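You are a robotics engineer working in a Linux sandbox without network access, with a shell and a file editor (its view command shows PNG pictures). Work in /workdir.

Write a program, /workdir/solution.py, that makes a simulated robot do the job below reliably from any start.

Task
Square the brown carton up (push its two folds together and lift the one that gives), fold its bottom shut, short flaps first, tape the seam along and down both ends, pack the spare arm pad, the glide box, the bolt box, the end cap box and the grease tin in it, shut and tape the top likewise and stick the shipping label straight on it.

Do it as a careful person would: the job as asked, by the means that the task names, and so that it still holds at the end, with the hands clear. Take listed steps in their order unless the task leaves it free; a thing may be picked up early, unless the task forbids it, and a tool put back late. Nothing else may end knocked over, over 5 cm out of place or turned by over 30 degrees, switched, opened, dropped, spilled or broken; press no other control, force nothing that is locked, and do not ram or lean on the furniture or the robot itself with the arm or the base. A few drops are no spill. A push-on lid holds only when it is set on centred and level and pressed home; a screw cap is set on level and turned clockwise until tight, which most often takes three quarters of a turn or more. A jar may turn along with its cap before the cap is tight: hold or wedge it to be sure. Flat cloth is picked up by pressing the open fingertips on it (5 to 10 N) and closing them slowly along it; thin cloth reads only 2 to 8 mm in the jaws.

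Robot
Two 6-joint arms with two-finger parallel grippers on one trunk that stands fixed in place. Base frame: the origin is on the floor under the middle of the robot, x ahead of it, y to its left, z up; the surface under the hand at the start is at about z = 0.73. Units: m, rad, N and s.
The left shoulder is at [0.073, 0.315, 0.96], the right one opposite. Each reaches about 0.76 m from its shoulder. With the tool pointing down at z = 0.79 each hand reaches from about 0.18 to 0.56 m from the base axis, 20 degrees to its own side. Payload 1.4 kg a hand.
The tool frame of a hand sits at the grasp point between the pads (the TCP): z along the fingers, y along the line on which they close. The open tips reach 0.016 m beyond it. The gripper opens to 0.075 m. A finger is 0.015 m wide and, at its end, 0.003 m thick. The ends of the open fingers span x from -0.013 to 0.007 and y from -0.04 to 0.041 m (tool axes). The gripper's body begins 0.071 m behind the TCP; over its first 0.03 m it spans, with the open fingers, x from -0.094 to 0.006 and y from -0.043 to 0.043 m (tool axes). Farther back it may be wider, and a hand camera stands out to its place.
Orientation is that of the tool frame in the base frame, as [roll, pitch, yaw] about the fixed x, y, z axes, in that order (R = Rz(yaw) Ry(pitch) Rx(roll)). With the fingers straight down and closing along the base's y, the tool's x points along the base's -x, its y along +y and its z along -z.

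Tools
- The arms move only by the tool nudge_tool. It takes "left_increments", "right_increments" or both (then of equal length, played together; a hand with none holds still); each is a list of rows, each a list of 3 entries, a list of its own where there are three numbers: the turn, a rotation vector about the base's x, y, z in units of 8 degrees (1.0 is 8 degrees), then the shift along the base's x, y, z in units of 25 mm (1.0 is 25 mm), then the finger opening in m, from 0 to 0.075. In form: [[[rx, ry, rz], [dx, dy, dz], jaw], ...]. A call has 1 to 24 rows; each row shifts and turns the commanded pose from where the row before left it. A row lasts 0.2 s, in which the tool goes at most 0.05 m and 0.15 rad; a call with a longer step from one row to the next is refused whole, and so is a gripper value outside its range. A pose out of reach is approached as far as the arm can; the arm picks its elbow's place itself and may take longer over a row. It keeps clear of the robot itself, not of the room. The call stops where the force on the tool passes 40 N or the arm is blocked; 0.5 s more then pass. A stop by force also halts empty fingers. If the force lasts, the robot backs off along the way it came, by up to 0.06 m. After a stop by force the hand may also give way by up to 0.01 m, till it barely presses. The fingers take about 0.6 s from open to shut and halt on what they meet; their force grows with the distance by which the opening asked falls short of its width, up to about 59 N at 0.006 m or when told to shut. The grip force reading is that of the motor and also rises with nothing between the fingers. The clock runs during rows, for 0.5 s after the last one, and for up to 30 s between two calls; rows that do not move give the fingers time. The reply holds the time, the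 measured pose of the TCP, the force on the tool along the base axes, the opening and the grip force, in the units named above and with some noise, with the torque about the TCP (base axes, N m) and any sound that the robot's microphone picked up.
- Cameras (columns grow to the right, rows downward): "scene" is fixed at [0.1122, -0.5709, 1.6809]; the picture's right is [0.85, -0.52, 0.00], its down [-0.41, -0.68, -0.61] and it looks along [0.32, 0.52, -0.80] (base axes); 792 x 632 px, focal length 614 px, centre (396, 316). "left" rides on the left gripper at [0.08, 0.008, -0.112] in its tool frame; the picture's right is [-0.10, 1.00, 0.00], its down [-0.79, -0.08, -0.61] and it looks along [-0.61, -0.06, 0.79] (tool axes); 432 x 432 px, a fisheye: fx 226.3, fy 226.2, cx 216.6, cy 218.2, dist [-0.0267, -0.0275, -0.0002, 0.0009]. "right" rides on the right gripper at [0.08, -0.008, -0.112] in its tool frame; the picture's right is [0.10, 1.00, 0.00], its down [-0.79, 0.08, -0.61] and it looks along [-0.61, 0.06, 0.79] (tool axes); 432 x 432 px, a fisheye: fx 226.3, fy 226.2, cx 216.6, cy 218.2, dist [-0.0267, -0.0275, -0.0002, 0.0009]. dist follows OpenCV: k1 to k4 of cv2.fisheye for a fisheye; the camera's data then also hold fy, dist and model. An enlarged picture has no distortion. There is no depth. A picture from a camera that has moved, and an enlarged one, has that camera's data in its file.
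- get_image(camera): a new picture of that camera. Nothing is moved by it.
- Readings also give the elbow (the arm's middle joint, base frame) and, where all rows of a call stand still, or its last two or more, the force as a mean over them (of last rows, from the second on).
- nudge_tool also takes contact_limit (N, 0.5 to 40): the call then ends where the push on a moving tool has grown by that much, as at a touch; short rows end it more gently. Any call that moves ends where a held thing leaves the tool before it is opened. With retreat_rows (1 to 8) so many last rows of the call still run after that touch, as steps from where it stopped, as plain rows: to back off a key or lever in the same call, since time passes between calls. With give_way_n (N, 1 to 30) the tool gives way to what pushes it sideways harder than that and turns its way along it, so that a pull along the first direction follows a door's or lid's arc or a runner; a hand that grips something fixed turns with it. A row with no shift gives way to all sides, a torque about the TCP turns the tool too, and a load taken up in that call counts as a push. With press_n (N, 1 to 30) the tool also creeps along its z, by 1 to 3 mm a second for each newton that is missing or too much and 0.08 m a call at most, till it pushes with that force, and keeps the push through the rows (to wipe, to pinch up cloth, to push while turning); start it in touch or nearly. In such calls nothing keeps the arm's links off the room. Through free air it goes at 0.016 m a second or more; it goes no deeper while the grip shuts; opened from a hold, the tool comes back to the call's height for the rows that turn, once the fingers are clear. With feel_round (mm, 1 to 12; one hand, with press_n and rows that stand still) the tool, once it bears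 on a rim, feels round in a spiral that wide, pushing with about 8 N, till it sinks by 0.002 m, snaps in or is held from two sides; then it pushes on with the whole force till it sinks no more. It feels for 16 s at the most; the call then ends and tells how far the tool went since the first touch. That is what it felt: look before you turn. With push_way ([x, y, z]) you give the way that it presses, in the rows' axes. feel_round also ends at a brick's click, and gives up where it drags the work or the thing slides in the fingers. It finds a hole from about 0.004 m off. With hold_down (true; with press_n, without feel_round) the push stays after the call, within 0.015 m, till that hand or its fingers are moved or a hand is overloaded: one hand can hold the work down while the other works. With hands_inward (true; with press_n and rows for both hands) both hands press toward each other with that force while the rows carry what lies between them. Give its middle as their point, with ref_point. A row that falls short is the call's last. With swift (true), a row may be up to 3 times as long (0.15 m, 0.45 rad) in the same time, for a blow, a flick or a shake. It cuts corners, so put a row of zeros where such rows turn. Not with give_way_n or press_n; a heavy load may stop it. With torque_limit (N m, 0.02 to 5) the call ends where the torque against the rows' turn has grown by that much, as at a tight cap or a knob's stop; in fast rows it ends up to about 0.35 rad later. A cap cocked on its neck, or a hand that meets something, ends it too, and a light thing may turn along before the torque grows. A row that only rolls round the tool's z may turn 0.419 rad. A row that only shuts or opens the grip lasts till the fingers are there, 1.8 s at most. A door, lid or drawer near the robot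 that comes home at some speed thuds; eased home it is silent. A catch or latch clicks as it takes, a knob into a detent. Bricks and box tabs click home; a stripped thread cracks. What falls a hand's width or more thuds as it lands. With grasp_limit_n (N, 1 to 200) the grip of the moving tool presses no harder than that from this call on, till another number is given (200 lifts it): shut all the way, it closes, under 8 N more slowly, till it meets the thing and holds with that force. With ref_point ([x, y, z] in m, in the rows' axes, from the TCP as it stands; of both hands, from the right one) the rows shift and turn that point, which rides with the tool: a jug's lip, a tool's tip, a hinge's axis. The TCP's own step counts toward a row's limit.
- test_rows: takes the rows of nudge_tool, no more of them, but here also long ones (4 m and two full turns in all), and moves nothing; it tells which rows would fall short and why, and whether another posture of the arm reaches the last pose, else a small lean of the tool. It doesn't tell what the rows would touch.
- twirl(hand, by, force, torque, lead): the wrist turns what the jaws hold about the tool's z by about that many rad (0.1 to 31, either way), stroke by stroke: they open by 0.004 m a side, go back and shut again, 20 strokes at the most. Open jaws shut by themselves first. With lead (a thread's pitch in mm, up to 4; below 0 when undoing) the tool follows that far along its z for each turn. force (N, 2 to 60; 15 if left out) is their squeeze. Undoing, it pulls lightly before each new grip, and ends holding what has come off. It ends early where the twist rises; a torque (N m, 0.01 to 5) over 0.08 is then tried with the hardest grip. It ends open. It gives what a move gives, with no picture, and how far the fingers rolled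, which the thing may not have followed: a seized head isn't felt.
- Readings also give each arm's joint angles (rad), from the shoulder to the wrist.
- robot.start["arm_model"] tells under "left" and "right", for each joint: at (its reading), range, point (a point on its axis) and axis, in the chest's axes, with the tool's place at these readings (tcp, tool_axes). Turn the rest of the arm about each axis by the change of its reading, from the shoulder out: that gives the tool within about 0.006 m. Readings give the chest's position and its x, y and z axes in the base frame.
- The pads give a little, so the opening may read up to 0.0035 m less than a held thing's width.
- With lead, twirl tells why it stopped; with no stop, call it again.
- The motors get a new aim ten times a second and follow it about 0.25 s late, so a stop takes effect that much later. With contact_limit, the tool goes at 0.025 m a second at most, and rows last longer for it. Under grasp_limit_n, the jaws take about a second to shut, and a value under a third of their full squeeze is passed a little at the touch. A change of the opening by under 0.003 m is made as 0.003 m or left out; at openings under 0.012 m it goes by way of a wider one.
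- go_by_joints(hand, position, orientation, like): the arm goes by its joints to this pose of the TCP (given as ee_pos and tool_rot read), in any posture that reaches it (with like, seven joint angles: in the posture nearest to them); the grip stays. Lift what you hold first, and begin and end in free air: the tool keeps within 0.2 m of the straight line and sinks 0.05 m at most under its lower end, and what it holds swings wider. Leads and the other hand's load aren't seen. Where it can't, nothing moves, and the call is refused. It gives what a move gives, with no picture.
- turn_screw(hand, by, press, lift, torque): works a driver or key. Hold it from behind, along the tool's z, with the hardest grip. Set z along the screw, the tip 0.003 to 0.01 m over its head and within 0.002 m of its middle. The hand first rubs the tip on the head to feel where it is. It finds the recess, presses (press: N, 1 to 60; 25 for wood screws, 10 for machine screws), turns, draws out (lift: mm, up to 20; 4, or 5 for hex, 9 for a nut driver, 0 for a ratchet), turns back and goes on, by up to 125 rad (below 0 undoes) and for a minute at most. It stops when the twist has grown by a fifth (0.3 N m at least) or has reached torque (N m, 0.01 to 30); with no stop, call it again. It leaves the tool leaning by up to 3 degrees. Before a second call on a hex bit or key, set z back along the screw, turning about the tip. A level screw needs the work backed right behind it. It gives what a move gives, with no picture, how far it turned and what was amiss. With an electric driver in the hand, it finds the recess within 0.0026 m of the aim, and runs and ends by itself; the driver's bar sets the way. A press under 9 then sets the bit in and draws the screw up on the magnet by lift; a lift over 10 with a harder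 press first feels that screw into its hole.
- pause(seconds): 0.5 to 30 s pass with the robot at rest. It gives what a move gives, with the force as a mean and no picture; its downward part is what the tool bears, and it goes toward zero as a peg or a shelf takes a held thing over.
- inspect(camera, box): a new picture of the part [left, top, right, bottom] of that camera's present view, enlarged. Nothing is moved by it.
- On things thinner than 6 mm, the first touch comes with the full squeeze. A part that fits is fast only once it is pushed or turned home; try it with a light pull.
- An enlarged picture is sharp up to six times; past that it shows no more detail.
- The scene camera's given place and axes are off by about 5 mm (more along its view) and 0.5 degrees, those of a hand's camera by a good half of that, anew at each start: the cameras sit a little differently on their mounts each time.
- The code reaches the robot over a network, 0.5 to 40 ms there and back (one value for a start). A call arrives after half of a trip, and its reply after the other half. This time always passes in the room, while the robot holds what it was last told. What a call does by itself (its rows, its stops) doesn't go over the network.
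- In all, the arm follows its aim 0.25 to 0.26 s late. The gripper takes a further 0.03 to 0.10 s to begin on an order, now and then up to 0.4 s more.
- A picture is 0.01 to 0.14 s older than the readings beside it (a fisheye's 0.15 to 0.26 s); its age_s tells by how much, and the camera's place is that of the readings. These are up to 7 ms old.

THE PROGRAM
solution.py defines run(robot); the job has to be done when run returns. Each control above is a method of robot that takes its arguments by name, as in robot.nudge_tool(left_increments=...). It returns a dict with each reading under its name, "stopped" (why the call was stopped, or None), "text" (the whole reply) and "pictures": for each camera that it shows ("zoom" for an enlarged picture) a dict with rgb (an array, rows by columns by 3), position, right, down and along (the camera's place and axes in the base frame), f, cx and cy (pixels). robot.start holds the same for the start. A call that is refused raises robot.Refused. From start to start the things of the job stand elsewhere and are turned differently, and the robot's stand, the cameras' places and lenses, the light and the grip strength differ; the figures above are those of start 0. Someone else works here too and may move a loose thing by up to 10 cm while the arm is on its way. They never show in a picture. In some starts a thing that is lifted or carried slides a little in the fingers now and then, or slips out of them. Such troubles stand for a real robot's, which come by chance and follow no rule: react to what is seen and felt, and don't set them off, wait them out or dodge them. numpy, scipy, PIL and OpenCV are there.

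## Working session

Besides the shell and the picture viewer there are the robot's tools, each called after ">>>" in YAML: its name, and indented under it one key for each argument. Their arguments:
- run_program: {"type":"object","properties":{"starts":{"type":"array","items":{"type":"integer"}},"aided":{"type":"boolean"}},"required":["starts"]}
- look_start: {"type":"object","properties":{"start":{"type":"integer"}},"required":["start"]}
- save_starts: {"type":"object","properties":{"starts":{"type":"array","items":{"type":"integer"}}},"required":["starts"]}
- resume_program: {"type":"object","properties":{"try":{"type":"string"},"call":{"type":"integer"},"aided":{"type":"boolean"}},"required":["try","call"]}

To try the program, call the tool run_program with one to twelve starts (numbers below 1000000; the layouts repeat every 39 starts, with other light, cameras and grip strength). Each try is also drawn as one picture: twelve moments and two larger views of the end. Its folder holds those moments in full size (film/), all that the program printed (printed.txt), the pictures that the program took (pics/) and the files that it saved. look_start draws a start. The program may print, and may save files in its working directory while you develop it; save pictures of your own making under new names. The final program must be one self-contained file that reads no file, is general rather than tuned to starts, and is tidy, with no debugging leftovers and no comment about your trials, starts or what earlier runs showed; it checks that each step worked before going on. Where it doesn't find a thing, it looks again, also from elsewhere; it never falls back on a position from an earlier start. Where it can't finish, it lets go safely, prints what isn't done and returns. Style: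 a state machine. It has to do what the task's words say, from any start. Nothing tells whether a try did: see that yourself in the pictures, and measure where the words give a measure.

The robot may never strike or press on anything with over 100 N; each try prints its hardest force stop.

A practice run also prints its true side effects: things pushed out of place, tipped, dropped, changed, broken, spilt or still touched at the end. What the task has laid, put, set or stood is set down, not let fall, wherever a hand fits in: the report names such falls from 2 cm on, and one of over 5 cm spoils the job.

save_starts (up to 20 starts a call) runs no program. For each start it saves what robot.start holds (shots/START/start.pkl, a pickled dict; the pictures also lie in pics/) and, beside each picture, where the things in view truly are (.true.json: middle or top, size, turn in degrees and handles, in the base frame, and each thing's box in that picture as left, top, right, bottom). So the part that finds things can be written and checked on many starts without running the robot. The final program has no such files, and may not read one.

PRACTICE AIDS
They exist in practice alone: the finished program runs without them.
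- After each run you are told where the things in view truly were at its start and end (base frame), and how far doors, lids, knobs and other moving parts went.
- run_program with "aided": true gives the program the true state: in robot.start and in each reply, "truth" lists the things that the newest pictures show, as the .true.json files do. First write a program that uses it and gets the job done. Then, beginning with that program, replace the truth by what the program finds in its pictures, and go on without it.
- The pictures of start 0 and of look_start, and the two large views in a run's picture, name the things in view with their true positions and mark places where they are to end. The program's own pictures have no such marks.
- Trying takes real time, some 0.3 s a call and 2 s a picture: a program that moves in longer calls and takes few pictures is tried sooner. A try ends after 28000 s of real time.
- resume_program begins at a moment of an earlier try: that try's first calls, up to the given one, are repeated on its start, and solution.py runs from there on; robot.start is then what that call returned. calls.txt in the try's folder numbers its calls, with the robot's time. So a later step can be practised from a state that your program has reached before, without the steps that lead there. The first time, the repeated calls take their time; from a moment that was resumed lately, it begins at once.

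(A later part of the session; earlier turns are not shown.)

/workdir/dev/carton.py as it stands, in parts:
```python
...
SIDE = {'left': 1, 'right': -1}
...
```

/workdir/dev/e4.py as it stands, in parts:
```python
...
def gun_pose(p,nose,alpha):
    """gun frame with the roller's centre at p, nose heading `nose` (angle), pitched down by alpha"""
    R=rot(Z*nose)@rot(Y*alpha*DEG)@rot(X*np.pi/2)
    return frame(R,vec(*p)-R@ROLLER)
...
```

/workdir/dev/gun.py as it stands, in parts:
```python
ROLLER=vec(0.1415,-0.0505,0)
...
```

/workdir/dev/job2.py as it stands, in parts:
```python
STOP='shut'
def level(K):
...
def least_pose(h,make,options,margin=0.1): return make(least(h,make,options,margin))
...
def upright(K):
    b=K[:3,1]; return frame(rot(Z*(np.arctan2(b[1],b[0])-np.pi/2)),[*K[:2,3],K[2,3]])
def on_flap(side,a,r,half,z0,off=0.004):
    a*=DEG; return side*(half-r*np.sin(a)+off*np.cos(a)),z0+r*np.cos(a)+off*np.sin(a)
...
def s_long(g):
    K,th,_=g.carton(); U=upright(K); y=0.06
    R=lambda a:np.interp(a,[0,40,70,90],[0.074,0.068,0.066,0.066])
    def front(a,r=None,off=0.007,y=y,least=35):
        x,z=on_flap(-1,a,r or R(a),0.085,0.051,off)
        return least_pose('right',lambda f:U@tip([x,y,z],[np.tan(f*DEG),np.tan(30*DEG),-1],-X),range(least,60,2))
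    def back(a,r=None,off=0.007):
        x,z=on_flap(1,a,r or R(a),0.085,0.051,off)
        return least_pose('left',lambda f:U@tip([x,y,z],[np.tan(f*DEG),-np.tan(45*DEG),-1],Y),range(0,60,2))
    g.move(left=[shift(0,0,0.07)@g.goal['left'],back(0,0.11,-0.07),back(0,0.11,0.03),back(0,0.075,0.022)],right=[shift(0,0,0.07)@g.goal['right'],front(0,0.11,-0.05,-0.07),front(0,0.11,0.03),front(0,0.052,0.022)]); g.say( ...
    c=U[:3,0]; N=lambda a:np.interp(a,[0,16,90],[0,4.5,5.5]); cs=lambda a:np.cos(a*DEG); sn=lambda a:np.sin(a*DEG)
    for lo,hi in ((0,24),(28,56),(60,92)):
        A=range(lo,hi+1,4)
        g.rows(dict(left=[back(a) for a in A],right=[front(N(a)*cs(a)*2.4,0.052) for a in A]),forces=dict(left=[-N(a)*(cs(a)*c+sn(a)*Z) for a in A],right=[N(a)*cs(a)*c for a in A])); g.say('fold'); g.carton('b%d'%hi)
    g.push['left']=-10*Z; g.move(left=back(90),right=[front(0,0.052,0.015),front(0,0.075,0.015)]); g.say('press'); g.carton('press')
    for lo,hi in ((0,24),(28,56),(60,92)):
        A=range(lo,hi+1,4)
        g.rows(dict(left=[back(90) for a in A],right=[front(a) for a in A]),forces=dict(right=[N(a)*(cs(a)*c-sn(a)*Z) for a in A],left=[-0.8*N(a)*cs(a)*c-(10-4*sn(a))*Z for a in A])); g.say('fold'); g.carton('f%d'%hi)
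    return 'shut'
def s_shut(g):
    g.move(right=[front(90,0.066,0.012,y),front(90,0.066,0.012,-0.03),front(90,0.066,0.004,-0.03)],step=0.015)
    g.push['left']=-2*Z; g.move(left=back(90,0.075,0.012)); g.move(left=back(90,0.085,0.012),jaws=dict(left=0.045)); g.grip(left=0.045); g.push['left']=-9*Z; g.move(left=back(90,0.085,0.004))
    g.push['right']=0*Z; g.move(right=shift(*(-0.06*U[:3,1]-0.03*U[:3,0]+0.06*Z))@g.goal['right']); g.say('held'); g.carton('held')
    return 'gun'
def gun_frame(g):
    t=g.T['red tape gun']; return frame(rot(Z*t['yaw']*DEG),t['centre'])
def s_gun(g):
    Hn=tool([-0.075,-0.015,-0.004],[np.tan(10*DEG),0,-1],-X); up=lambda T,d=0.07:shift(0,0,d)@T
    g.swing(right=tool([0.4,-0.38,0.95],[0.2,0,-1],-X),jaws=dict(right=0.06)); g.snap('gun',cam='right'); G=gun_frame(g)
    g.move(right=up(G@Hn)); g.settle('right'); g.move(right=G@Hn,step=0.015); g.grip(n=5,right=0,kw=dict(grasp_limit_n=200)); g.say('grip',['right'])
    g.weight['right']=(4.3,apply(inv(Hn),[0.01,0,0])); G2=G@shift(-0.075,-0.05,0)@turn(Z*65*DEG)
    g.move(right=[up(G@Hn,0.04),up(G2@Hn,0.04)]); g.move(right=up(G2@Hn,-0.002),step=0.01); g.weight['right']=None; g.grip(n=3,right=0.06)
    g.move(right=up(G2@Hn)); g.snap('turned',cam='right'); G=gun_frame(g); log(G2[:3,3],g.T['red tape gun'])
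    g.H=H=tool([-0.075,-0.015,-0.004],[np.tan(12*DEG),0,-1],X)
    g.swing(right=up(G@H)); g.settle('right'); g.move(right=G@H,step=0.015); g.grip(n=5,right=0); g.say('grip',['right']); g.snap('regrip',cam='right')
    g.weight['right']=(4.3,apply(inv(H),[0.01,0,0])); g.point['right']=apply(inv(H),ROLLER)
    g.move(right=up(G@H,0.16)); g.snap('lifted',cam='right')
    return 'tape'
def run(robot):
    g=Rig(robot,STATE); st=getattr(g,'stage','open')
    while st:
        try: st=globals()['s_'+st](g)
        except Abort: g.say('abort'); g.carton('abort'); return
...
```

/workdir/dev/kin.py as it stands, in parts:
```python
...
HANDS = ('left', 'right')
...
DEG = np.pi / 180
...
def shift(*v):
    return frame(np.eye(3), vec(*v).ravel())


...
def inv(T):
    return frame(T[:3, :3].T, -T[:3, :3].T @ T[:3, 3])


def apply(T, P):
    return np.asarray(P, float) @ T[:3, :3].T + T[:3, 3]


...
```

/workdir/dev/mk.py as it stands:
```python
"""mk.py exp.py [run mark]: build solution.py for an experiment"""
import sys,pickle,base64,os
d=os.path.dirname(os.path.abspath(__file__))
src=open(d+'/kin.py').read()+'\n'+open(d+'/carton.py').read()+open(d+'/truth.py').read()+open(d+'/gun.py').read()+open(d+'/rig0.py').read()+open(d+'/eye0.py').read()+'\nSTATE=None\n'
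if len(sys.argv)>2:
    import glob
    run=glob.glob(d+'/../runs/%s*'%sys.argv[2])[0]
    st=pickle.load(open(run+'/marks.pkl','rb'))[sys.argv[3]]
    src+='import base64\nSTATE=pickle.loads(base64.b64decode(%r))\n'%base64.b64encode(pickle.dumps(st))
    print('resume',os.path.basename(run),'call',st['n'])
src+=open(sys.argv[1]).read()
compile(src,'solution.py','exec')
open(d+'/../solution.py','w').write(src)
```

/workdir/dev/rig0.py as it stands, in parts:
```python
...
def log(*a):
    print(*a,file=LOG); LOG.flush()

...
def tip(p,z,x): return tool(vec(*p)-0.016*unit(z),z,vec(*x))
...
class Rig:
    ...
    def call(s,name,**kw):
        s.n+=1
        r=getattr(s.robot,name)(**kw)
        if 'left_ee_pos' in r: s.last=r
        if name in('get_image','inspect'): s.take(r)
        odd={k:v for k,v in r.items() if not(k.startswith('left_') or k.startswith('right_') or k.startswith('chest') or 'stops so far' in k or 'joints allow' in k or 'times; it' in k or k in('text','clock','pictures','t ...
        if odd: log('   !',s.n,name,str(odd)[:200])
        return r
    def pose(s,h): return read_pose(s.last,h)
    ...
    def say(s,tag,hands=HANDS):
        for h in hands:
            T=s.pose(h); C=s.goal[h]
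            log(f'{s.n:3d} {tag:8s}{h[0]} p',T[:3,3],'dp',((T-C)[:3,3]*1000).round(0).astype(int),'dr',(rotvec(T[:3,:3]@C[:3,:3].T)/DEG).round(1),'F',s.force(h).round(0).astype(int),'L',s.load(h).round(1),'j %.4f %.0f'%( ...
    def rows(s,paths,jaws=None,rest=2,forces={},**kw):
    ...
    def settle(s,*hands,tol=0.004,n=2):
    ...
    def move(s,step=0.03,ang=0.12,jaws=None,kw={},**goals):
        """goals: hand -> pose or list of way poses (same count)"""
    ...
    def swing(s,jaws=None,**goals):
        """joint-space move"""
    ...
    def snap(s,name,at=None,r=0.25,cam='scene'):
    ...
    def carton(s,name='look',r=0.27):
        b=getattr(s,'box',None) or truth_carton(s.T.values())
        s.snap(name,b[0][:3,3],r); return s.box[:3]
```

View /workdir/view/m.png

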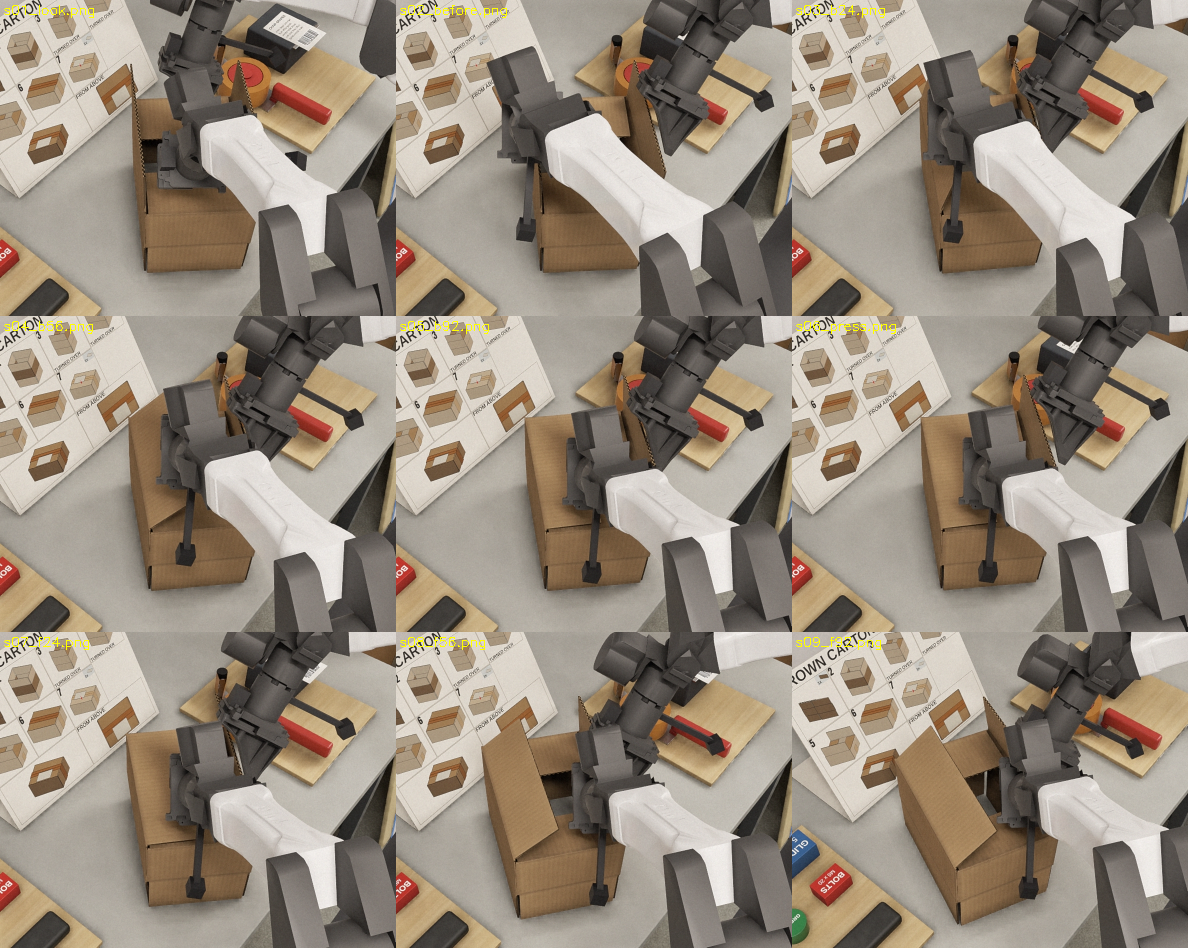

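```bash
cd /workdir
python3 - <<'E'
s=open('dev/job2.py').read()
a=s.index("    c=U[:3,0]; N=lambda a"); b=s.index("    return 'shut'")
s=s[:a]+'''    c=U[:3,0]; cs=lambda a:np.cos(a*DEG); sn=lambda a:np.sin(a*DEG)
    def stroke(tag,*keys):
        "keys: back angle, r, force, front angle, r, force"
        W=np.vstack([np.linspace(p,q,int(max(abs(p[0]-q[0]),abs(p[3]-q[3]),12)/4)+1)[1:] for p,q in zip(keys,keys[1:])])
        g.rows(dict(left=[back(w[0],w[1]) for w in W],right=[front(w[3],w[4]) for w in W]),forces=dict(left=[-w[2]*(cs(w[0])*c+sn(w[0])*Z) for w in W],right=[w[5]*(cs(w[3])*c-sn(w[3])*Z) for w in W])); g.say(tag); g.carton(tag)
    stroke('one',(0,.075,0,0,.05,0),(16,.075,5.2,10,.05,5),(34,.074,5.4,10,.05,4.5))
    stroke('two',(34,.074,5.4,10,.05,4.5),(24,.074,2,4,.05,2),(24,.05,2,4,.075,1.5),(30,.05,6,16,.075,5.2),(30,.05,5,50,.072,5.5))
    stroke('three',(30,.05,5,50,.072,5.5),(30,.072,4,48,.072,5),(50,.07,5.6,52,.07,5.6),(70,.067,5.8,70,.067,5.8))
    stroke('four',(70,.067,5.8,70,.067,5.8),(90,.066,6,90,.066,6))
'''+s[b:]
open('dev/job2.py','w').write(s)
E
python3 dev/mk.py dev/job2.py 039 long
```

```text
resume 039_start5 call 103
```

>>> resume_program:
  try: "039_start5"
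  call: 103
  aided: true

```text
start 5: the program ran to its end; ended at 185 s after 13 calls; force stops 0; side effects: spares carton back bottom is still touched; spares carton front bottom is still touched; picture: runs/042_start5/film.png
truly, at the start (base frame, m): brown carton middle [0.44, 0.025, 0.732], turned -90.0 degrees; spare arm pad middle [0.52, 0.318, 0.754], turned 90.0 degrees; brown carton inside top [0.395, 0.025, 0.818], turned -90.0 degrees; glide box middle [0.73, 0.278, 0.761], turned 90.0 degrees; bolt box middle [0.635, 0.273, 0.757], turned 90.0 degrees; end cap box middle [0.73, 0.373, 0.759], turned 180.0 degrees; grease tin middle [0.625, 0.368, 0.757], turned 90.0 degrees; shipping label middle [0.535, -0.515, 0.817], turned -90.0 degrees; brown carton back bottom flap middle [0.346, -0.145, 0.742], turned to 0.0 degrees (shut 90.0, open 0.0); brown carton front bottom flap middle [0.346, 0.025, 0.732], turned to 0.0 degrees (shut 90.0, open 0.0); brown carton back wall middle [0.44, -0.145, 0.742], turned to 178.0 degrees (shut 90.0, open 0.0); brown carton left bottom flap middle [0.35, 0.06, 0.739], turned to 0.0 degrees (shut 90.0, open 0.0); brown carton left wall middle [0.44, 0.06, 0.739], turned to 2.0 degrees (shut 90.0, open 0.0); brown carton back top flap middle [0.534, -0.145, 0.742], turned to 0.0 degrees (shut 90.0, open 0.0); brown carton front top flap middle [0.534, 0.025, 0.732], turned to 0.0 degrees (shut 90.0, open 0.0); brown carton left top flap middle [0.53, 0.06, 0.739], turned to 0.0 degrees (shut 90.0, open 0.0)
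truly, at the end (base frame, m): brown carton middle [0.402, -0.09, 0.866], turned -41.0 degrees; spare arm pad middle [0.52, 0.318, 0.754], turned 90.0 degrees; brown carton inside top [0.459, -0.025, 0.911], turned -41.0 degrees; glide box middle [0.73, 0.278, 0.761], turned 90.0 degrees; bolt box middle [0.635, 0.273, 0.757], turned 90.0 degrees; end cap box middle [0.73, 0.373, 0.759], turned 180.0 degrees; grease tin middle [0.625, 0.368, 0.757], turned 90.0 degrees; shipping label middle [0.535, -0.515, 0.817], turned -90.0 degrees; brown carton left bottom flap middle [0.4, 0.026, 0.91], turned to 94.1 degrees (shut 90.0, open 0.0); brown carton front bottom flap middle [0.43, -0.058, 0.917], turned to 90.3 degrees (shut 90.0, open 0.0); brown carton back bottom flap middle [0.489, 0.007, 0.917], turned to 90.3 degrees (shut 90.0, open 0.0); brown carton left wall middle [0.368, 0.054, 0.866], turned to 89.1 degrees (shut 90.0, open 0.0); brown carton back wall middle [0.517, 0.039, 0.866], turned to 90.9 degrees (shut 90.0, open 0.0); brown carton right bottom flap middle [0.52, -0.077, 0.913], turned to 90.0 degrees (shut 90.0, open 0.0); brown carton left top flap middle [0.368, 0.054, 0.777], turned to 0.0 degrees (shut 90.0, open 0.0); brown carton front top flap middle [0.403, -0.09, 0.773], turned to 1.3 degrees (shut 90.0, open 0.0)
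truly, parts that move: brown carton back bottom flap turns from 90 (shut) to 0 (open) degrees: 0 at the start, -1.4 to 90.3 on the way, 90.3 at the end; brown carton front bottom flap turns from 90 (shut) to 0 (open) degrees: 0 at the start, -1.5 to 90.3 on the way, 90.3 at the end; brown carton back wall turns from 90 (shut) to 0 (open) degrees: 178 at the start, 90.9 to 178 on the way, 90.9 at the end; brown carton left bottom flap turns from 90 (shut) to 0 (open) degrees: 0 at the start, 0 to 95.6 on the way, 94.1 at the end; brown carton left wall turns from 90 (shut) to 0 (open) degrees: 2 at the start, 2 to 89.1 on the way, 89.1 at the end; brown carton back top flap turns from 90 (shut) to 0 (open) degrees: 0 at the start, 0 to 0 on the way, 0 at the end; brown carton front top flap turns from 90 (shut) to 0 (open) degrees: 0 at the start, 0 to 3.6 on the way, 1.3 at the end; brown carton left top flap turns from 90 (shut) to 0 (open) degrees: 0 at the start, 0 to 0 on the way, 0 at the end
```

```bash
cd /workdir; dev/v 3 0.5
```

```text
/workdir/runs/042_start5
     s01_look K [ 0.459 -0.028  0.866] a[ 0. -0. -1.] b[-0.71  0.71 -0.  ] open 88 bot:-2/96/-1/96 top:0/0/0/-0
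   unreachable right 0 [ 0.297  0.987  0.42   1.558  0.548 -0.346]
106 before  l p [0.485 0.099 1.004] dp [1 0 0] dr [0.4 0.3 1.1] F [ 6 -2  3] L [0.2 0.1 0.4] j 0.0000 39
106 before  r p [ 0.335 -0.074  0.98 ] dp [-5 -2 -1] dr [-0.   0.7 -0.1] F [ 0 -2  2] L [ 0.2 -0.   0.5] j 0.0000 29
     s02_before K [ 0.459 -0.028  0.866] a[-0. -0. -1.] b[-0.71  0.71 -0.  ] open 88 bot:-2/96/-1/96 top:1/0/0/-0
108 one     l p [0.446 0.062 0.992] dp [ 3  5 -2] dr [ 0.8 -0.3  0.9] F [10  2  5] L [-4.1 -3.6 -2.3] j 0.0000 39
108 one     r p [ 0.355 -0.06   0.976] dp [-1 -5 -3] dr [-0.6 -0.2 -0.6] F [-8 -7 -1] L [2.4 3.5 0.1] j 0.0000 29
     s03_one K [ 0.46  -0.029  0.866] a[-0. -0. -1.] b[-0.75  0.66  0.  ] open 88 bot:10/96/26/94 top:1/0/0/-0
110 two     l p [0.457 0.068 0.98 ] dp [ 2 -1  4] dr [-0.3 -0.7  0.4] F [6 3 6] L [-2.9 -3.  -2.9] j 0.0000 38
110 two     r p [ 0.384 -0.027  0.978] dp [-7 -7 -3] dr [-1.4  1.5 -0.2] F [-10  -7   2] L [ 3.2  3.6 -3.5] j 0.0000 29
     s04_two K [ 0.462 -0.026  0.866] a[-0.  0. -1.] b[-0.76  0.65  0.  ] open 88 bot:47/94/23/88 top:0/0/0/-0
112 three   l p [0.43  0.047 0.959] dp [5 8 1] dr [ 1.2 -1.1  1.6] F [2 3 8] L [-2.2 -2.6 -5.4] j 0.0000 39
112 three   r p [ 0.389 -0.021  0.955] dp [-9 -7 -4] dr [-1.6  1.8 -0.7] F [-2 -3  8] L [ 2.1  2.  -4.1] j 0.0000 29
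     s05_three K [ 0.457 -0.028  0.866] a[-0. -0. -1.] b[-0.76  0.65  0.  ] open 89 bot:71/94/58/88 top:4/0/0/-0
114 four    l p [0.423 0.044 0.927] dp [ 1  8 -8] dr [2.2 0.5 1.8] F [2 1 8] L [-1.2 -0.3 -3.9] j 0.0000 39
114 four    r p [ 0.393 -0.016  0.937] dp [-9 -6  1] dr [-1.4  1.9 -0.8] F [ 0 -2 11] L [ 1.   1.  -5.6] j 0.0000 28
     s06_four K [ 0.459 -0.026  0.866] a[-0. -0. -1.] b[-0.76  0.65  0.  ] open 89 bot:90/94/90/90 top:2/0/0/-0
MARK shut call 116
```

View /workdir/view/m.png

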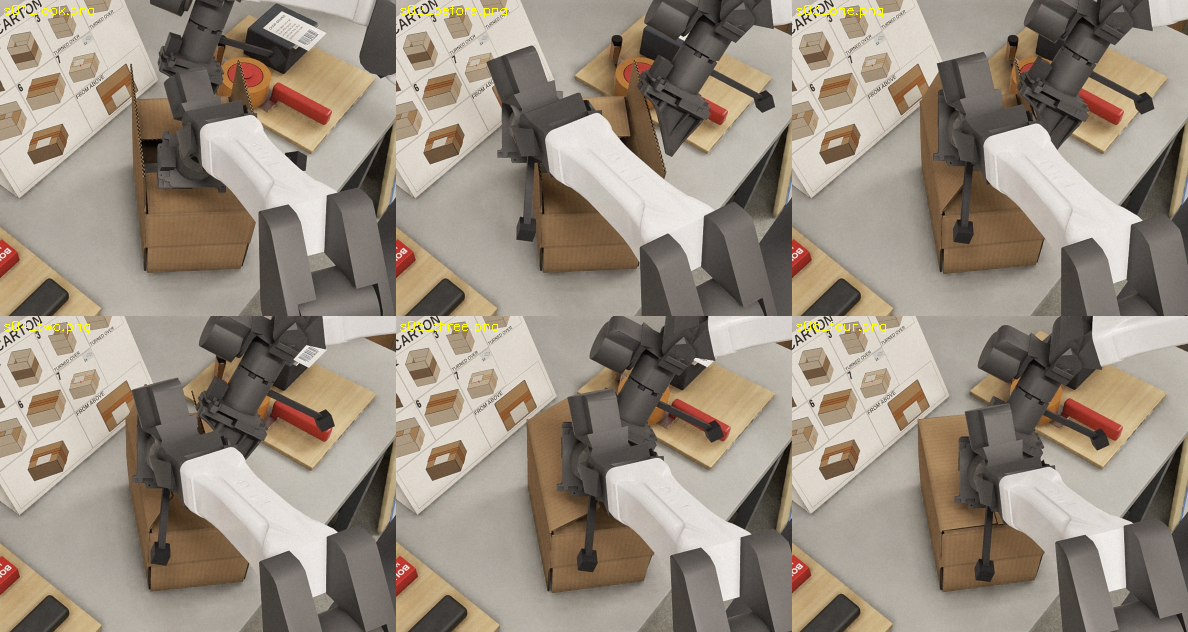

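```bash
cd /workdir
python3 - <<'E'
s=open('dev/job2.py').read()
a=s.index("def s_shut(g):"); b=s.index("def gun_frame(g):")
s=s[:a]+'''def s_shut(g):
    K,th,_=g.carton(); U=upright(K); y=0.06
    R=lambda y,z:least_pose('right',lambda f:U@tip([-0.021,y,0.055+z],[np.tan(f*DEG),np.tan(30*DEG),-1],-X),range(35,60,2))
    L=lambda x,z:U@tip([x,y,0.055+z],[0,-1,-1],Y)
    g.push['right']=-5*Z; g.push['left']=-6*Z
    g.move(right=[R(y,0.003),R(-0.03,0.003)],left=[L(0.019,0.003)]*2,step=0.012); g.say('slid'); g.carton('slid')
    g.rows(dict(left=[L(0.019*(1-u),0.003) for u in np.linspace(0,1,7)[1:]]),jaws=dict(left=[0.04*u for u in np.linspace(0,1,7)[1:]]))
    g.push['left']=-13*Z; g.move(left=L(0,0.003)); g.say('across'); g.carton('across')
    g.push['right']=0*Z; g.move(right=shift(*(-0.06*U[:3,1]-0.03*U[:3,0]+0.06*Z))@g.goal['right']); g.say('held'); g.carton('held')
    return 'gun'
def s_tape(g):
    K,th,_=g.carton(); U=upright(K); c,b=U[:3,0],U[:3,1]; nose=np.arctan2(-b[1],-b[0]); r=0.012; top=0.055; end=0.124
    P=lambda y,z,al:gun_pose(apply(U,[0,y,z]),nose,al)@g.H
    def shot(tag):
        g.say(tag,['right']); log('    roller',apply(inv(U)@g.pose('right')@inv(g.H),ROLLER)*1000); g.snap(tag,apply(g.pose('right')@inv(g.H),ROLLER),0.2); g.snap(tag,cam='right')
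    g.swing(right=P(-end-0.06,0.07,85)); g.move(right=P(-end-r-0.012,0.008,88)); g.settle('right'); shot('near')
    g.move(right=P(-end-r,0.008,88),step=0.006); g.push['right']=4*b; g.move(right=P(-end-r,0.008,88)); g.call('pause',seconds=1); shot('touch')
    g.move(right=P(-end-r,top,88),step=0.008); shot('edge')
    A=np.linspace(0,np.pi/2,6)[1:]
    g.rows(dict(right=[P(-end-r*np.cos(a),top+r*np.sin(a),88) for a in A]),forces=dict(right=[4*b*np.cos(a)-5*Z*np.sin(a) for a in A]))
    g.move(right=P(-0.03,top+r,75),step=0.01); shot('top')
    return 'tape2'
'''+s[b:]
s=s.replace("STOP='shut'","STOP='tape2'")
open('dev/job2.py','w').write(s)
E
python3 dev/mk.py dev/job2.py 042 shut
```

```text
resume 042_start5 call 116
```

>>> resume_program:
  try: "042_start5"
  call: 116
  aided: true

```text
start 5: the program ran to its end; ended at 253 s after 51 calls; force stops 0; side effects: tape gun is still touched; spares carton left bottom is still touched; spares carton back bottom is still touched; spares carton front bottom is still touched; picture: runs/043_start5/film.png
truly, at the start (base frame, m): brown carton middle [0.44, 0.025, 0.732], turned -90.0 degrees; spare arm pad middle [0.52, 0.318, 0.754], turned 90.0 degrees; brown carton inside top [0.395, 0.025, 0.818], turned -90.0 degrees; glide box middle [0.73, 0.278, 0.761], turned 90.0 degrees; bolt box middle [0.635, 0.273, 0.757], turned 90.0 degrees; end cap box middle [0.73, 0.373, 0.759], turned 180.0 degrees; grease tin middle [0.625, 0.368, 0.757], turned 90.0 degrees; shipping label middle [0.535, -0.515, 0.817], turned -90.0 degrees; brown carton back bottom flap middle [0.346, -0.145, 0.742], turned to 0.0 degrees (shut 90.0, open 0.0); brown carton front bottom flap middle [0.346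, 0.025, 0.732], turned to 0.0 degrees (shut 90.0, open 0.0); brown carton back wall middle [0.44, -0.145, 0.742], turned to 178.0 degrees (shut 90.0, open 0.0); brown carton left bottom flap middle [0.35, 0.06, 0.739], turned to 0.0 degrees (shut 90.0, open 0.0); brown carton left wall middle [0.44, 0.06, 0.739], turned to 2.0 degrees (shut 90.0, open 0.0); brown carton back top flap middle [0.534, -0.145, 0.742], turned to 0.0 degrees (shut 90.0, open 0.0); brown carton front top flap middle [0.534, 0.025, 0.732], turned to 0.0 degrees (shut 90.0, open 0.0); brown carton left top flap middle [0.53, 0.06, 0.739], turned to 0.0 degrees (shut 90.0, open 0.0)
truly, at the end (base frame, m): brown carton middle [0.474, -0.109, 0.866], turned -22.0 degrees; spare arm pad middle [0.52, 0.318, 0.754], turned 90.0 degrees; brown carton inside top [0.506, -0.028, 0.911], turned -22.0 degrees; glide box middle [0.73, 0.278, 0.761], turned 90.0 degrees; bolt box middle [0.635, 0.273, 0.757], turned 90.0 degrees; end cap box middle [0.73, 0.373, 0.759], turned 180.0 degrees; grease tin middle [0.625, 0.368, 0.757], turned 90.0 degrees; shipping label middle [0.535, -0.515, 0.817], turned -90.0 degrees; brown carton left bottom flap middle [0.436, -0.001, 0.91], turned to 94.0 degrees (shut 90.0, open 0.0); brown carton left wall middle [0.396, 0.016, 0.866], turned to 87.7 degrees (shut 90.0, open 0.0); red tape gun middle [0.527, -0.117, 1.087], turned -71.0 degrees; brown carton back bottom flap middle [0.529, 0.01, 0.917], turned to 90.3 degrees (shut 90.0, open 0.0); brown carton front bottom flap middle [0.487, -0.077, 0.943], turned to 53.4 degrees (shut 90.0, open 0.0); brown carton left top flap middle [0.396, 0.016, 0.777], turned to 0.0 degrees (shut 90.0, open 0.0); brown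 carton back wall middle [0.545, 0.05, 0.866], turned to 92.3 degrees (shut 90.0, open 0.0); brown carton right bottom flap middle [0.583, -0.058, 0.913], turned to 90.0 degrees (shut 90.0, open 0.0)
truly, parts that move: brown carton back bottom flap turns from 90 (shut) to 0 (open) degrees: 0 at the start, -1.4 to 90.3 on the way, 90.3 at the end; brown carton front bottom flap turns from 90 (shut) to 0 (open) degrees: 0 at the start, -1.5 to 90.3 on the way, 53.4 at the end; brown carton back wall turns from 90 (shut) to 0 (open) degrees: 178 at the start, 87.9 to 178 on the way, 92.3 at the end; brown carton left bottom flap turns from 90 (shut) to 0 (open) degrees: 0 at the start, 0 to 95.6 on the way, 94 at the end; brown carton left wall turns from 90 (shut) to 0 (open) degrees: 2 at the start, 2 to 92.1 on the way, 87.7 at the end; brown carton back top flap turns from 90 (shut) to 0 (open) degrees: 0 at the start, -1.4 to 0 on the way, -1.4 at the end; brown carton front top flap turns from 90 (shut) to 0 (open) degrees: 0 at the start, 0 to 3.6 on the way, 1 at the end; brown carton left top flap turns from 90 (shut) to 0 (open) degrees: 0 at the start, 0 to 0 on the way, 0 at the end
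```

```bash
cd /workdir; dev/v 4 0.5
```

```text
/workdir/runs/043_start5
     s01_look K [ 0.46  -0.026  0.866] a[-0. -0. -1.] b[-0.76  0.65 -0.  ] open 89 bot:90/94/90/90 top:1/0/0/-0
118 slid    l p [0.417 0.04  0.928] dp [-1  5 -7] dr [1.3 0.7 1.1] F [ 4 -2  5] L [-1.1  0.4 -3.9] j 0.0000 39
118 slid    r p [ 0.453 -0.065  0.938] dp [-16   7   2] dr [1.5 2.9 1. ] F [-12   1   2] L [ 1.5 -2.2 -4. ] j 0.0000 29
     s02_slid K [ 0.498 -0.052  0.866] a[-0. -0. -1.] b[-0.81  0.59 -0.  ] open 92 bot:89/94/90/90 top:1/0/0/-0
121 across  l p [0.407 0.035 0.925] dp [  1  14 -10] dr [2.9 0.3 2.5] F [ 5 -1 11] L [ -2.   -0.4 -10.7] j 0.0398 0
121 across  r p [ 0.452 -0.068  0.937] dp [-17   4   1] dr [1.2 3.7 0.8] F [-11   0   2] L [ 1.9 -0.9 -4.9] j 0.0000 28
     s03_across K [ 0.495 -0.056  0.866] a[-0.  0. -1.] b[-0.81  0.59  0.  ] open 92 bot:90/94/89/90 top:1/0/0/-0
123 held    l p [0.406 0.035 0.925] dp [  0  14 -10] dr [2.9 0.3 2.5] F [ 4  0 12] L [ -1.9  -0.4 -10.7] j 0.0398 0
123 held    r p [ 0.492 -0.136  1.001] dp [-2 -2  5] dr [ 0.3 -0.5 -0. ] F [-12   0  -4] L [-0.3  0.4 -0.2] j 0.0000 28
     s04_held K [ 0.495 -0.056  0.866] a[-0.  0. -1.] b[-0.81  0.59  0.  ] open 92 bot:90/94/89/90 top:1/0/0/-0
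MARK gun call 125
     s05_gun K [ 0.495 -0.056  0.866] a[-0.  0. -1.] b[-0.81  0.59  0.  ] open 92 bot:90/94/89/90 top:1/0/-1/-0
132 grip    r p [ 0.436 -0.375  0.766] dp [-2  0 -1] dr [-0.3  0.3 -0.1] F [ 0 -1  5] L [-0.1  0.3  1.5] j 0.0220 52
     s06_turned K [ 0.495 -0.056  0.866] a[-0.  0. -1.] b[-0.81  0.59  0.  ] open 92 bot:90/94/90/90 top:1/0/-1/-0
[ 0.438 -0.41   0.771] {'name': 'red tape gun', 'centre': [0.442, -0.406, 0.771], 'size': [0.307, 0.125, 0.058], 'yaw': 65.0, 'tilt': 0, 'foot_top_z': [0.742, 0.8], 'handles': [[0.418, -0.498, 0.771]], 'at': 137}
142 grip    r p [ 0.423 -0.48   0.766] dp [-1  0 -1] dr [ 0.3  0.1 -0.6] F [-1  1  4] L [ 0.3  0.6 -1.1] j 0.0220 52
     s07_regrip K [ 0.495 -0.056  0.866] a[ 0.  0. -1.] b[-0.81  0.59 -0.  ] open 92 bot:90/94/90/90 top:1/0/-1/-0
     s08_lifted K [ 0.495 -0.056  0.866] a[-0. -0. -1.] b[-0.81  0.59  0.  ] open 92 bot:90/94/90/90 top:1/0/-1/-0
MARK tape call 146
     s09_look K [ 0.495 -0.056  0.866] a[-0. -0. -1.] b[-0.81  0.59  0.  ] open 92 bot:90/94/90/90 top:1/0/-1/-0
152 near    r p [ 0.641 -0.159  1.098] dp [ 2 -2  6] dr [-0.3 -1.9 -0.4] F [-7 -1 -8] L [-1.6  0.8  0.1] j 0.0218 52
    roller [   2.663 -157.174   13.598]
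     s10_near K [ 0.517 -0.032  0.87 ] a[ 0.03 -0.01 -1.  ] b[-0.94  0.35 -0.03] open 89 bot:53/94/90/90 top:1/0/-1/-0
     s11_near K [ 0.517 -0.032  0.87 ] a[ 0.03 -0.01 -1.  ] b[-0.94  0.35 -0.03] open 89 bot:53/94/90/90 top:1/0/-1/-0
157 touch   r p [ 0.634 -0.154  1.097] dp [ 4 -5  5] dr [-0.4 -1.8 -1.2] F [12 -4 -3] L [-4.8  3.4 -0.1] j 0.0218 52
    roller [   2.209 -148.699   12.203]
     s12_touch K [ 0.515 -0.03   0.87 ] a[ 0.03 -0.01 -1.  ] b[-0.94  0.35 -0.03] open 88 bot:53/94/90/90 top:1/0/-1/-0
     s13_touch K [ 0.515 -0.03   0.87 ] a[ 0.03 -0.01 -1.  ] b[-0.94  0.35 -0.03] open 88 bot:53/94/90/90 top:1/0/-1/-0
160 edge    r p [ 0.625 -0.149  1.157] dp [-4  1 18] dr [ 0.6 -1.6 -0.5] F [-5 -4 -7] L [-4.   3.  -1.3] j 0.0220 52
    roller [   3.622 -135.451   72.413]
     s14_edge K [ 0.513 -0.03   0.87 ] a[ 0.03 -0.01 -1.  ] b[-0.93  0.36 -0.03] open 88 bot:53/94/90/90 top:1/0/-1/-0
     s15_edge K [ 0.513 -0.03   0.87 ] a[ 0.03 -0.01 -1.  ] b[-0.93  0.36 -0.03] open 88 bot:53/94/90/90 top:1/0/-1/-0
164 top     r p [ 0.512 -0.076  1.151] dp [  8 -18  -1] dr [-3.2 -2.4 -3.4] F [ 9 -1  4] L [-2.3  3.1 -3.9] j 0.0218 52
    roller [-15.821 -60.69   68.482]
     s16_top K [ 0.509 -0.03   0.866] a[-0. -0. -1.] b[-0.93  0.37  0.  ] open 88 bot:53/94/90/90 top:1/0/-1/-0
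     s17_top K [ 0.509 -0.03   0.866] a[-0. -0. -1.] b[-0.93  0.37  0.  ] open 88 bot:53/94/90/90 top:1/0/-1/-0
MARK tape2 call 167
```

View /workdir/view/m.png

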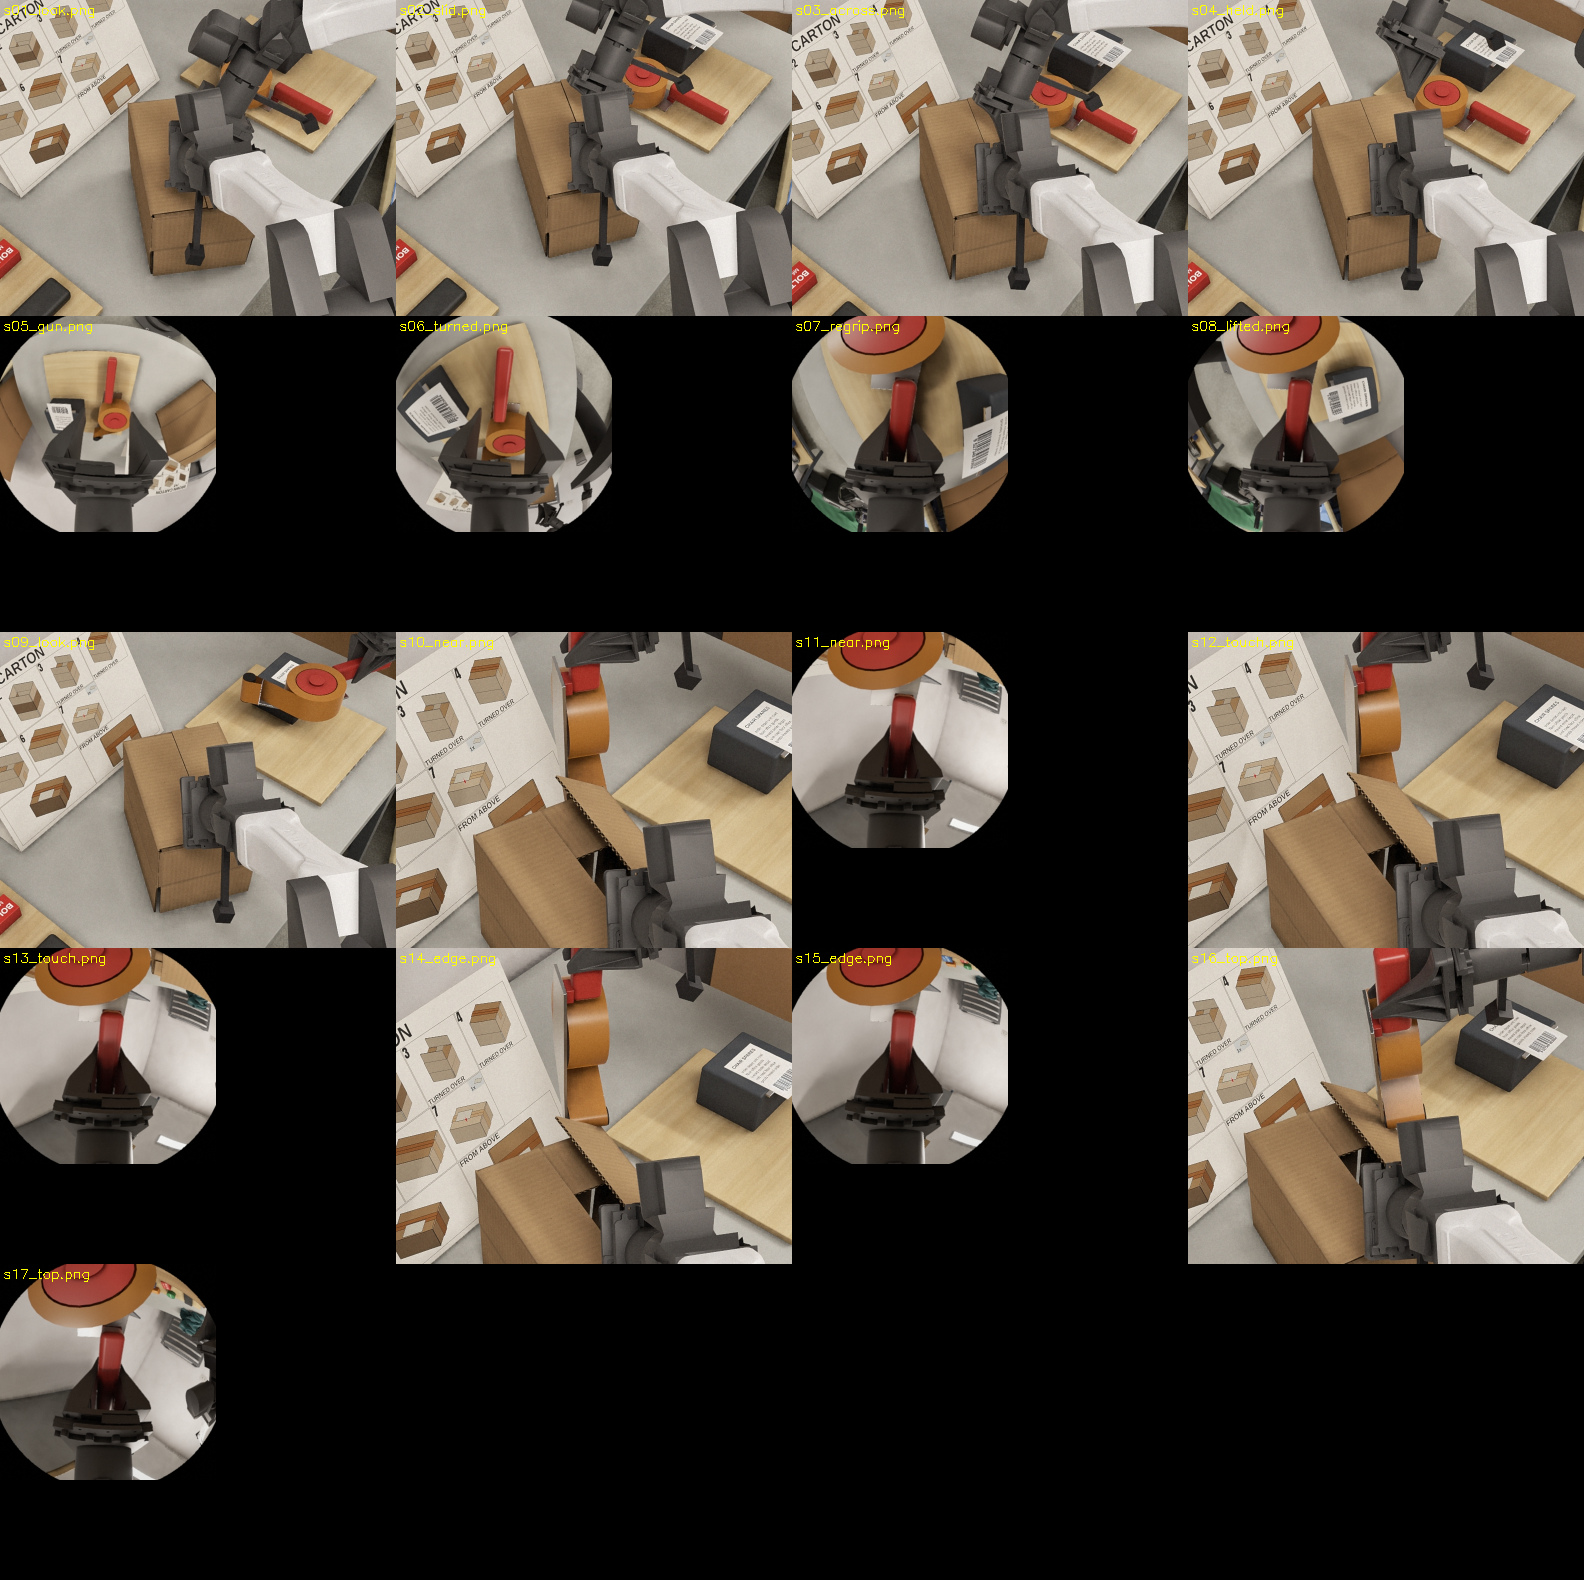

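```bash
cd /workdir
python3 - <<'E'
s=open('dev/job2.py').read()
a=s.index("def s_shut(g):"); b=s.index("def s_tape(g):")
s=s[:a]+'''def s_shut(g):
    K,th,_=g.carton(); U=upright(K); c=U[:3,0]; g.call('pause',seconds=15)
    g.push['right']=g.push['left']=0*Z
    g.move(**{h:[shift(*(SIDE[h]*0.015*c+0.04*Z))@g.goal[h],shift(*(SIDE[h]*0.03*c+0.08*Z))@g.goal[h]] for h in HANDS}); g.carton('let')
    return 'gun'
def s_hold(g):
    K,th,_=g.carton(); U=upright(K); y=0.06
    def L(a):
        x,z=on_flap(1,a,0.064,0.085,0.051,0.007); return U@tip([0,y,z],[0,-1,-1],Y),min(0.075,2*x-0.003)
    g.move(left=shift(0,0,0.035)@L(52)[0],jaws=dict(left=0.072)); g.settle('left'); g.carton('above')
    A=range(48,93,4); g.rows(dict(left=[L(a)[0] for a in A]),jaws=dict(left=[L(a)[1] for a in A]),forces=dict(left=[-np.interp(a,[52,90],[0,13])*Z for a in A])); g.say('held',['left']); g.carton('held')
    return 'tape'
'''+s[b:]
s=s.replace("g.snap('lifted',cam='right')\n    return 'tape'","\n    return 'hold'")
s=s.replace("g.swing(right=P(-end-0.06,0.07,85));","g.move(right=shift(0,0,0.1)@g.goal['right']); g.swing(right=[shift(0,-0.05,0)@P(-end-0.05,0.12,30),P(-end-0.05,0.09,85)]); g.move(right=P(-end-r-0.025,0.02,88));")
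s=s.replace("; g.snap(tag,cam='right')\n    g.move(right=shift(0,0,0.1)","\n    g.move(right=shift(0,0,0.1)")
open('dev/job2.py','w').write(s)
E
python3 dev/mk.py dev/job2.py 042 shut
```

```text
resume 042_start5 call 116
```

>>> resume_program:
  try: "042_start5"
  call: 116
  aided: true

```text
start 5: the program ran to its end; ended at 276 s after 52 calls; force stops 0; side effects: tape gun is still touched; spares carton back bottom is still touched; spares carton front bottom is still touched; picture: runs/044_start5/film.png
truly, at the start (base frame, m): brown carton middle [0.44, 0.025, 0.732], turned -90.0 degrees; spare arm pad middle [0.52, 0.318, 0.754], turned 90.0 degrees; brown carton inside top [0.395, 0.025, 0.818], turned -90.0 degrees; glide box middle [0.73, 0.278, 0.761], turned 90.0 degrees; bolt box middle [0.635, 0.273, 0.757], turned 90.0 degrees; end cap box middle [0.73, 0.373, 0.759], turned 180.0 degrees; grease tin middle [0.625, 0.368, 0.757], turned 90.0 degrees; shipping label middle [0.535, -0.515, 0.817], turned -90.0 degrees; brown carton back bottom flap middle [0.346, -0.145, 0.742], turned to 0.0 degrees (shut 90.0, open 0.0); brown carton front bottom flap middle [0.346, 0.025, 0.732], turned to 0.0 degrees (shut 90.0, open 0.0); brown carton back wall middle [0.44, -0.145, 0.742], turned to 178.0 degrees (shut 90.0, open 0.0); brown carton left bottom flap middle [0.35, 0.06, 0.739], turned to 0.0 degrees (shut 90.0, open 0.0); brown carton left wall middle [0.44, 0.06, 0.739], turned to 2.0 degrees (shut 90.0, open 0.0); brown carton back top flap middle [0.534, -0.145, 0.742], turned to 0.0 degrees (shut 90.0, open 0.0); brown carton front top flap middle [0.534, 0.025, 0.732], turned to 0.0 degrees (shut 90.0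, open 0.0); brown carton left top flap middle [0.53, 0.06, 0.739], turned to 0.0 degrees (shut 90.0, open 0.0)
truly, at the end (base frame, m): brown carton middle [0.402, -0.091, 0.866], turned -41.0 degrees; spare arm pad middle [0.52, 0.318, 0.754], turned 90.0 degrees; brown carton inside top [0.458, -0.026, 0.911], turned -41.0 degrees; glide box middle [0.73, 0.278, 0.761], turned 90.0 degrees; bolt box middle [0.635, 0.273, 0.757], turned 90.0 degrees; end cap box middle [0.73, 0.373, 0.759], turned 180.0 degrees; grease tin middle [0.625, 0.368, 0.757], turned 90.0 degrees; shipping label middle [0.535, -0.515, 0.817], turned -90.0 degrees; brown carton left bottom flap middle [0.399, 0.025, 0.91], turned to 94.0 degrees (shut 90.0, open 0.0); brown carton left wall middle [0.367, 0.053, 0.866], turned to 89.1 degrees (shut 90.0, open 0.0); brown carton front bottom flap middle [0.43, -0.059, 0.917], turned to 90.5 degrees (shut 90.0, open 0.0); brown carton back bottom flap middle [0.489, 0.006, 0.917], turned to 89.5 degrees (shut 90.0, open 0.0); red tape gun middle [0.491, -0.06, 1.081], turned -33.0 degrees; brown carton back wall middle [0.517, 0.039, 0.866], turned to 90.9 degrees (shut 90.0, open 0.0); brown carton right bottom flap middle [0.519, -0.077, 0.912], turned to 92.1 degrees (shut 90.0, open 0.0); brown carton left top flap middle [0.367, 0.053, 0.777], turned to 0.0 degrees (shut 90.0, open 0.0)
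truly, parts that move: brown carton back bottom flap turns from 90 (shut) to 0 (open) degrees: 0 at the start, 0 to 90.3 on the way, 89.5 at the end; brown carton front bottom flap turns from 90 (shut) to 0 (open) degrees: 0 at the start, 0 to 90.5 on the way, 90.5 at the end; brown carton back wall turns from 90 (shut) to 0 (open) degrees: 178 at the start, 90.9 to 178 on the way, 90.9 at the end; brown carton left bottom flap turns from 90 (shut) to 0 (open) degrees: 0 at the start, 0 to 94.1 on the way, 94 at the end; brown carton left wall turns from 90 (shut) to 0 (open) degrees: 2 at the start, 2 to 89.1 on the way, 89.1 at the end; brown carton back top flap turns from 90 (shut) to 0 (open) degrees: 0 at the start, 0 to 2.8 on the way, 1.8 at the end; brown carton front top flap turns from 90 (shut) to 0 (open) degrees: 0 at the start, 0 to 1.6 on the way, 1.6 at the end; brown carton left top flap turns from 90 (shut) to 0 (open) degrees: 0 at the start, 0 to 0 on the way, 0 at the end
```

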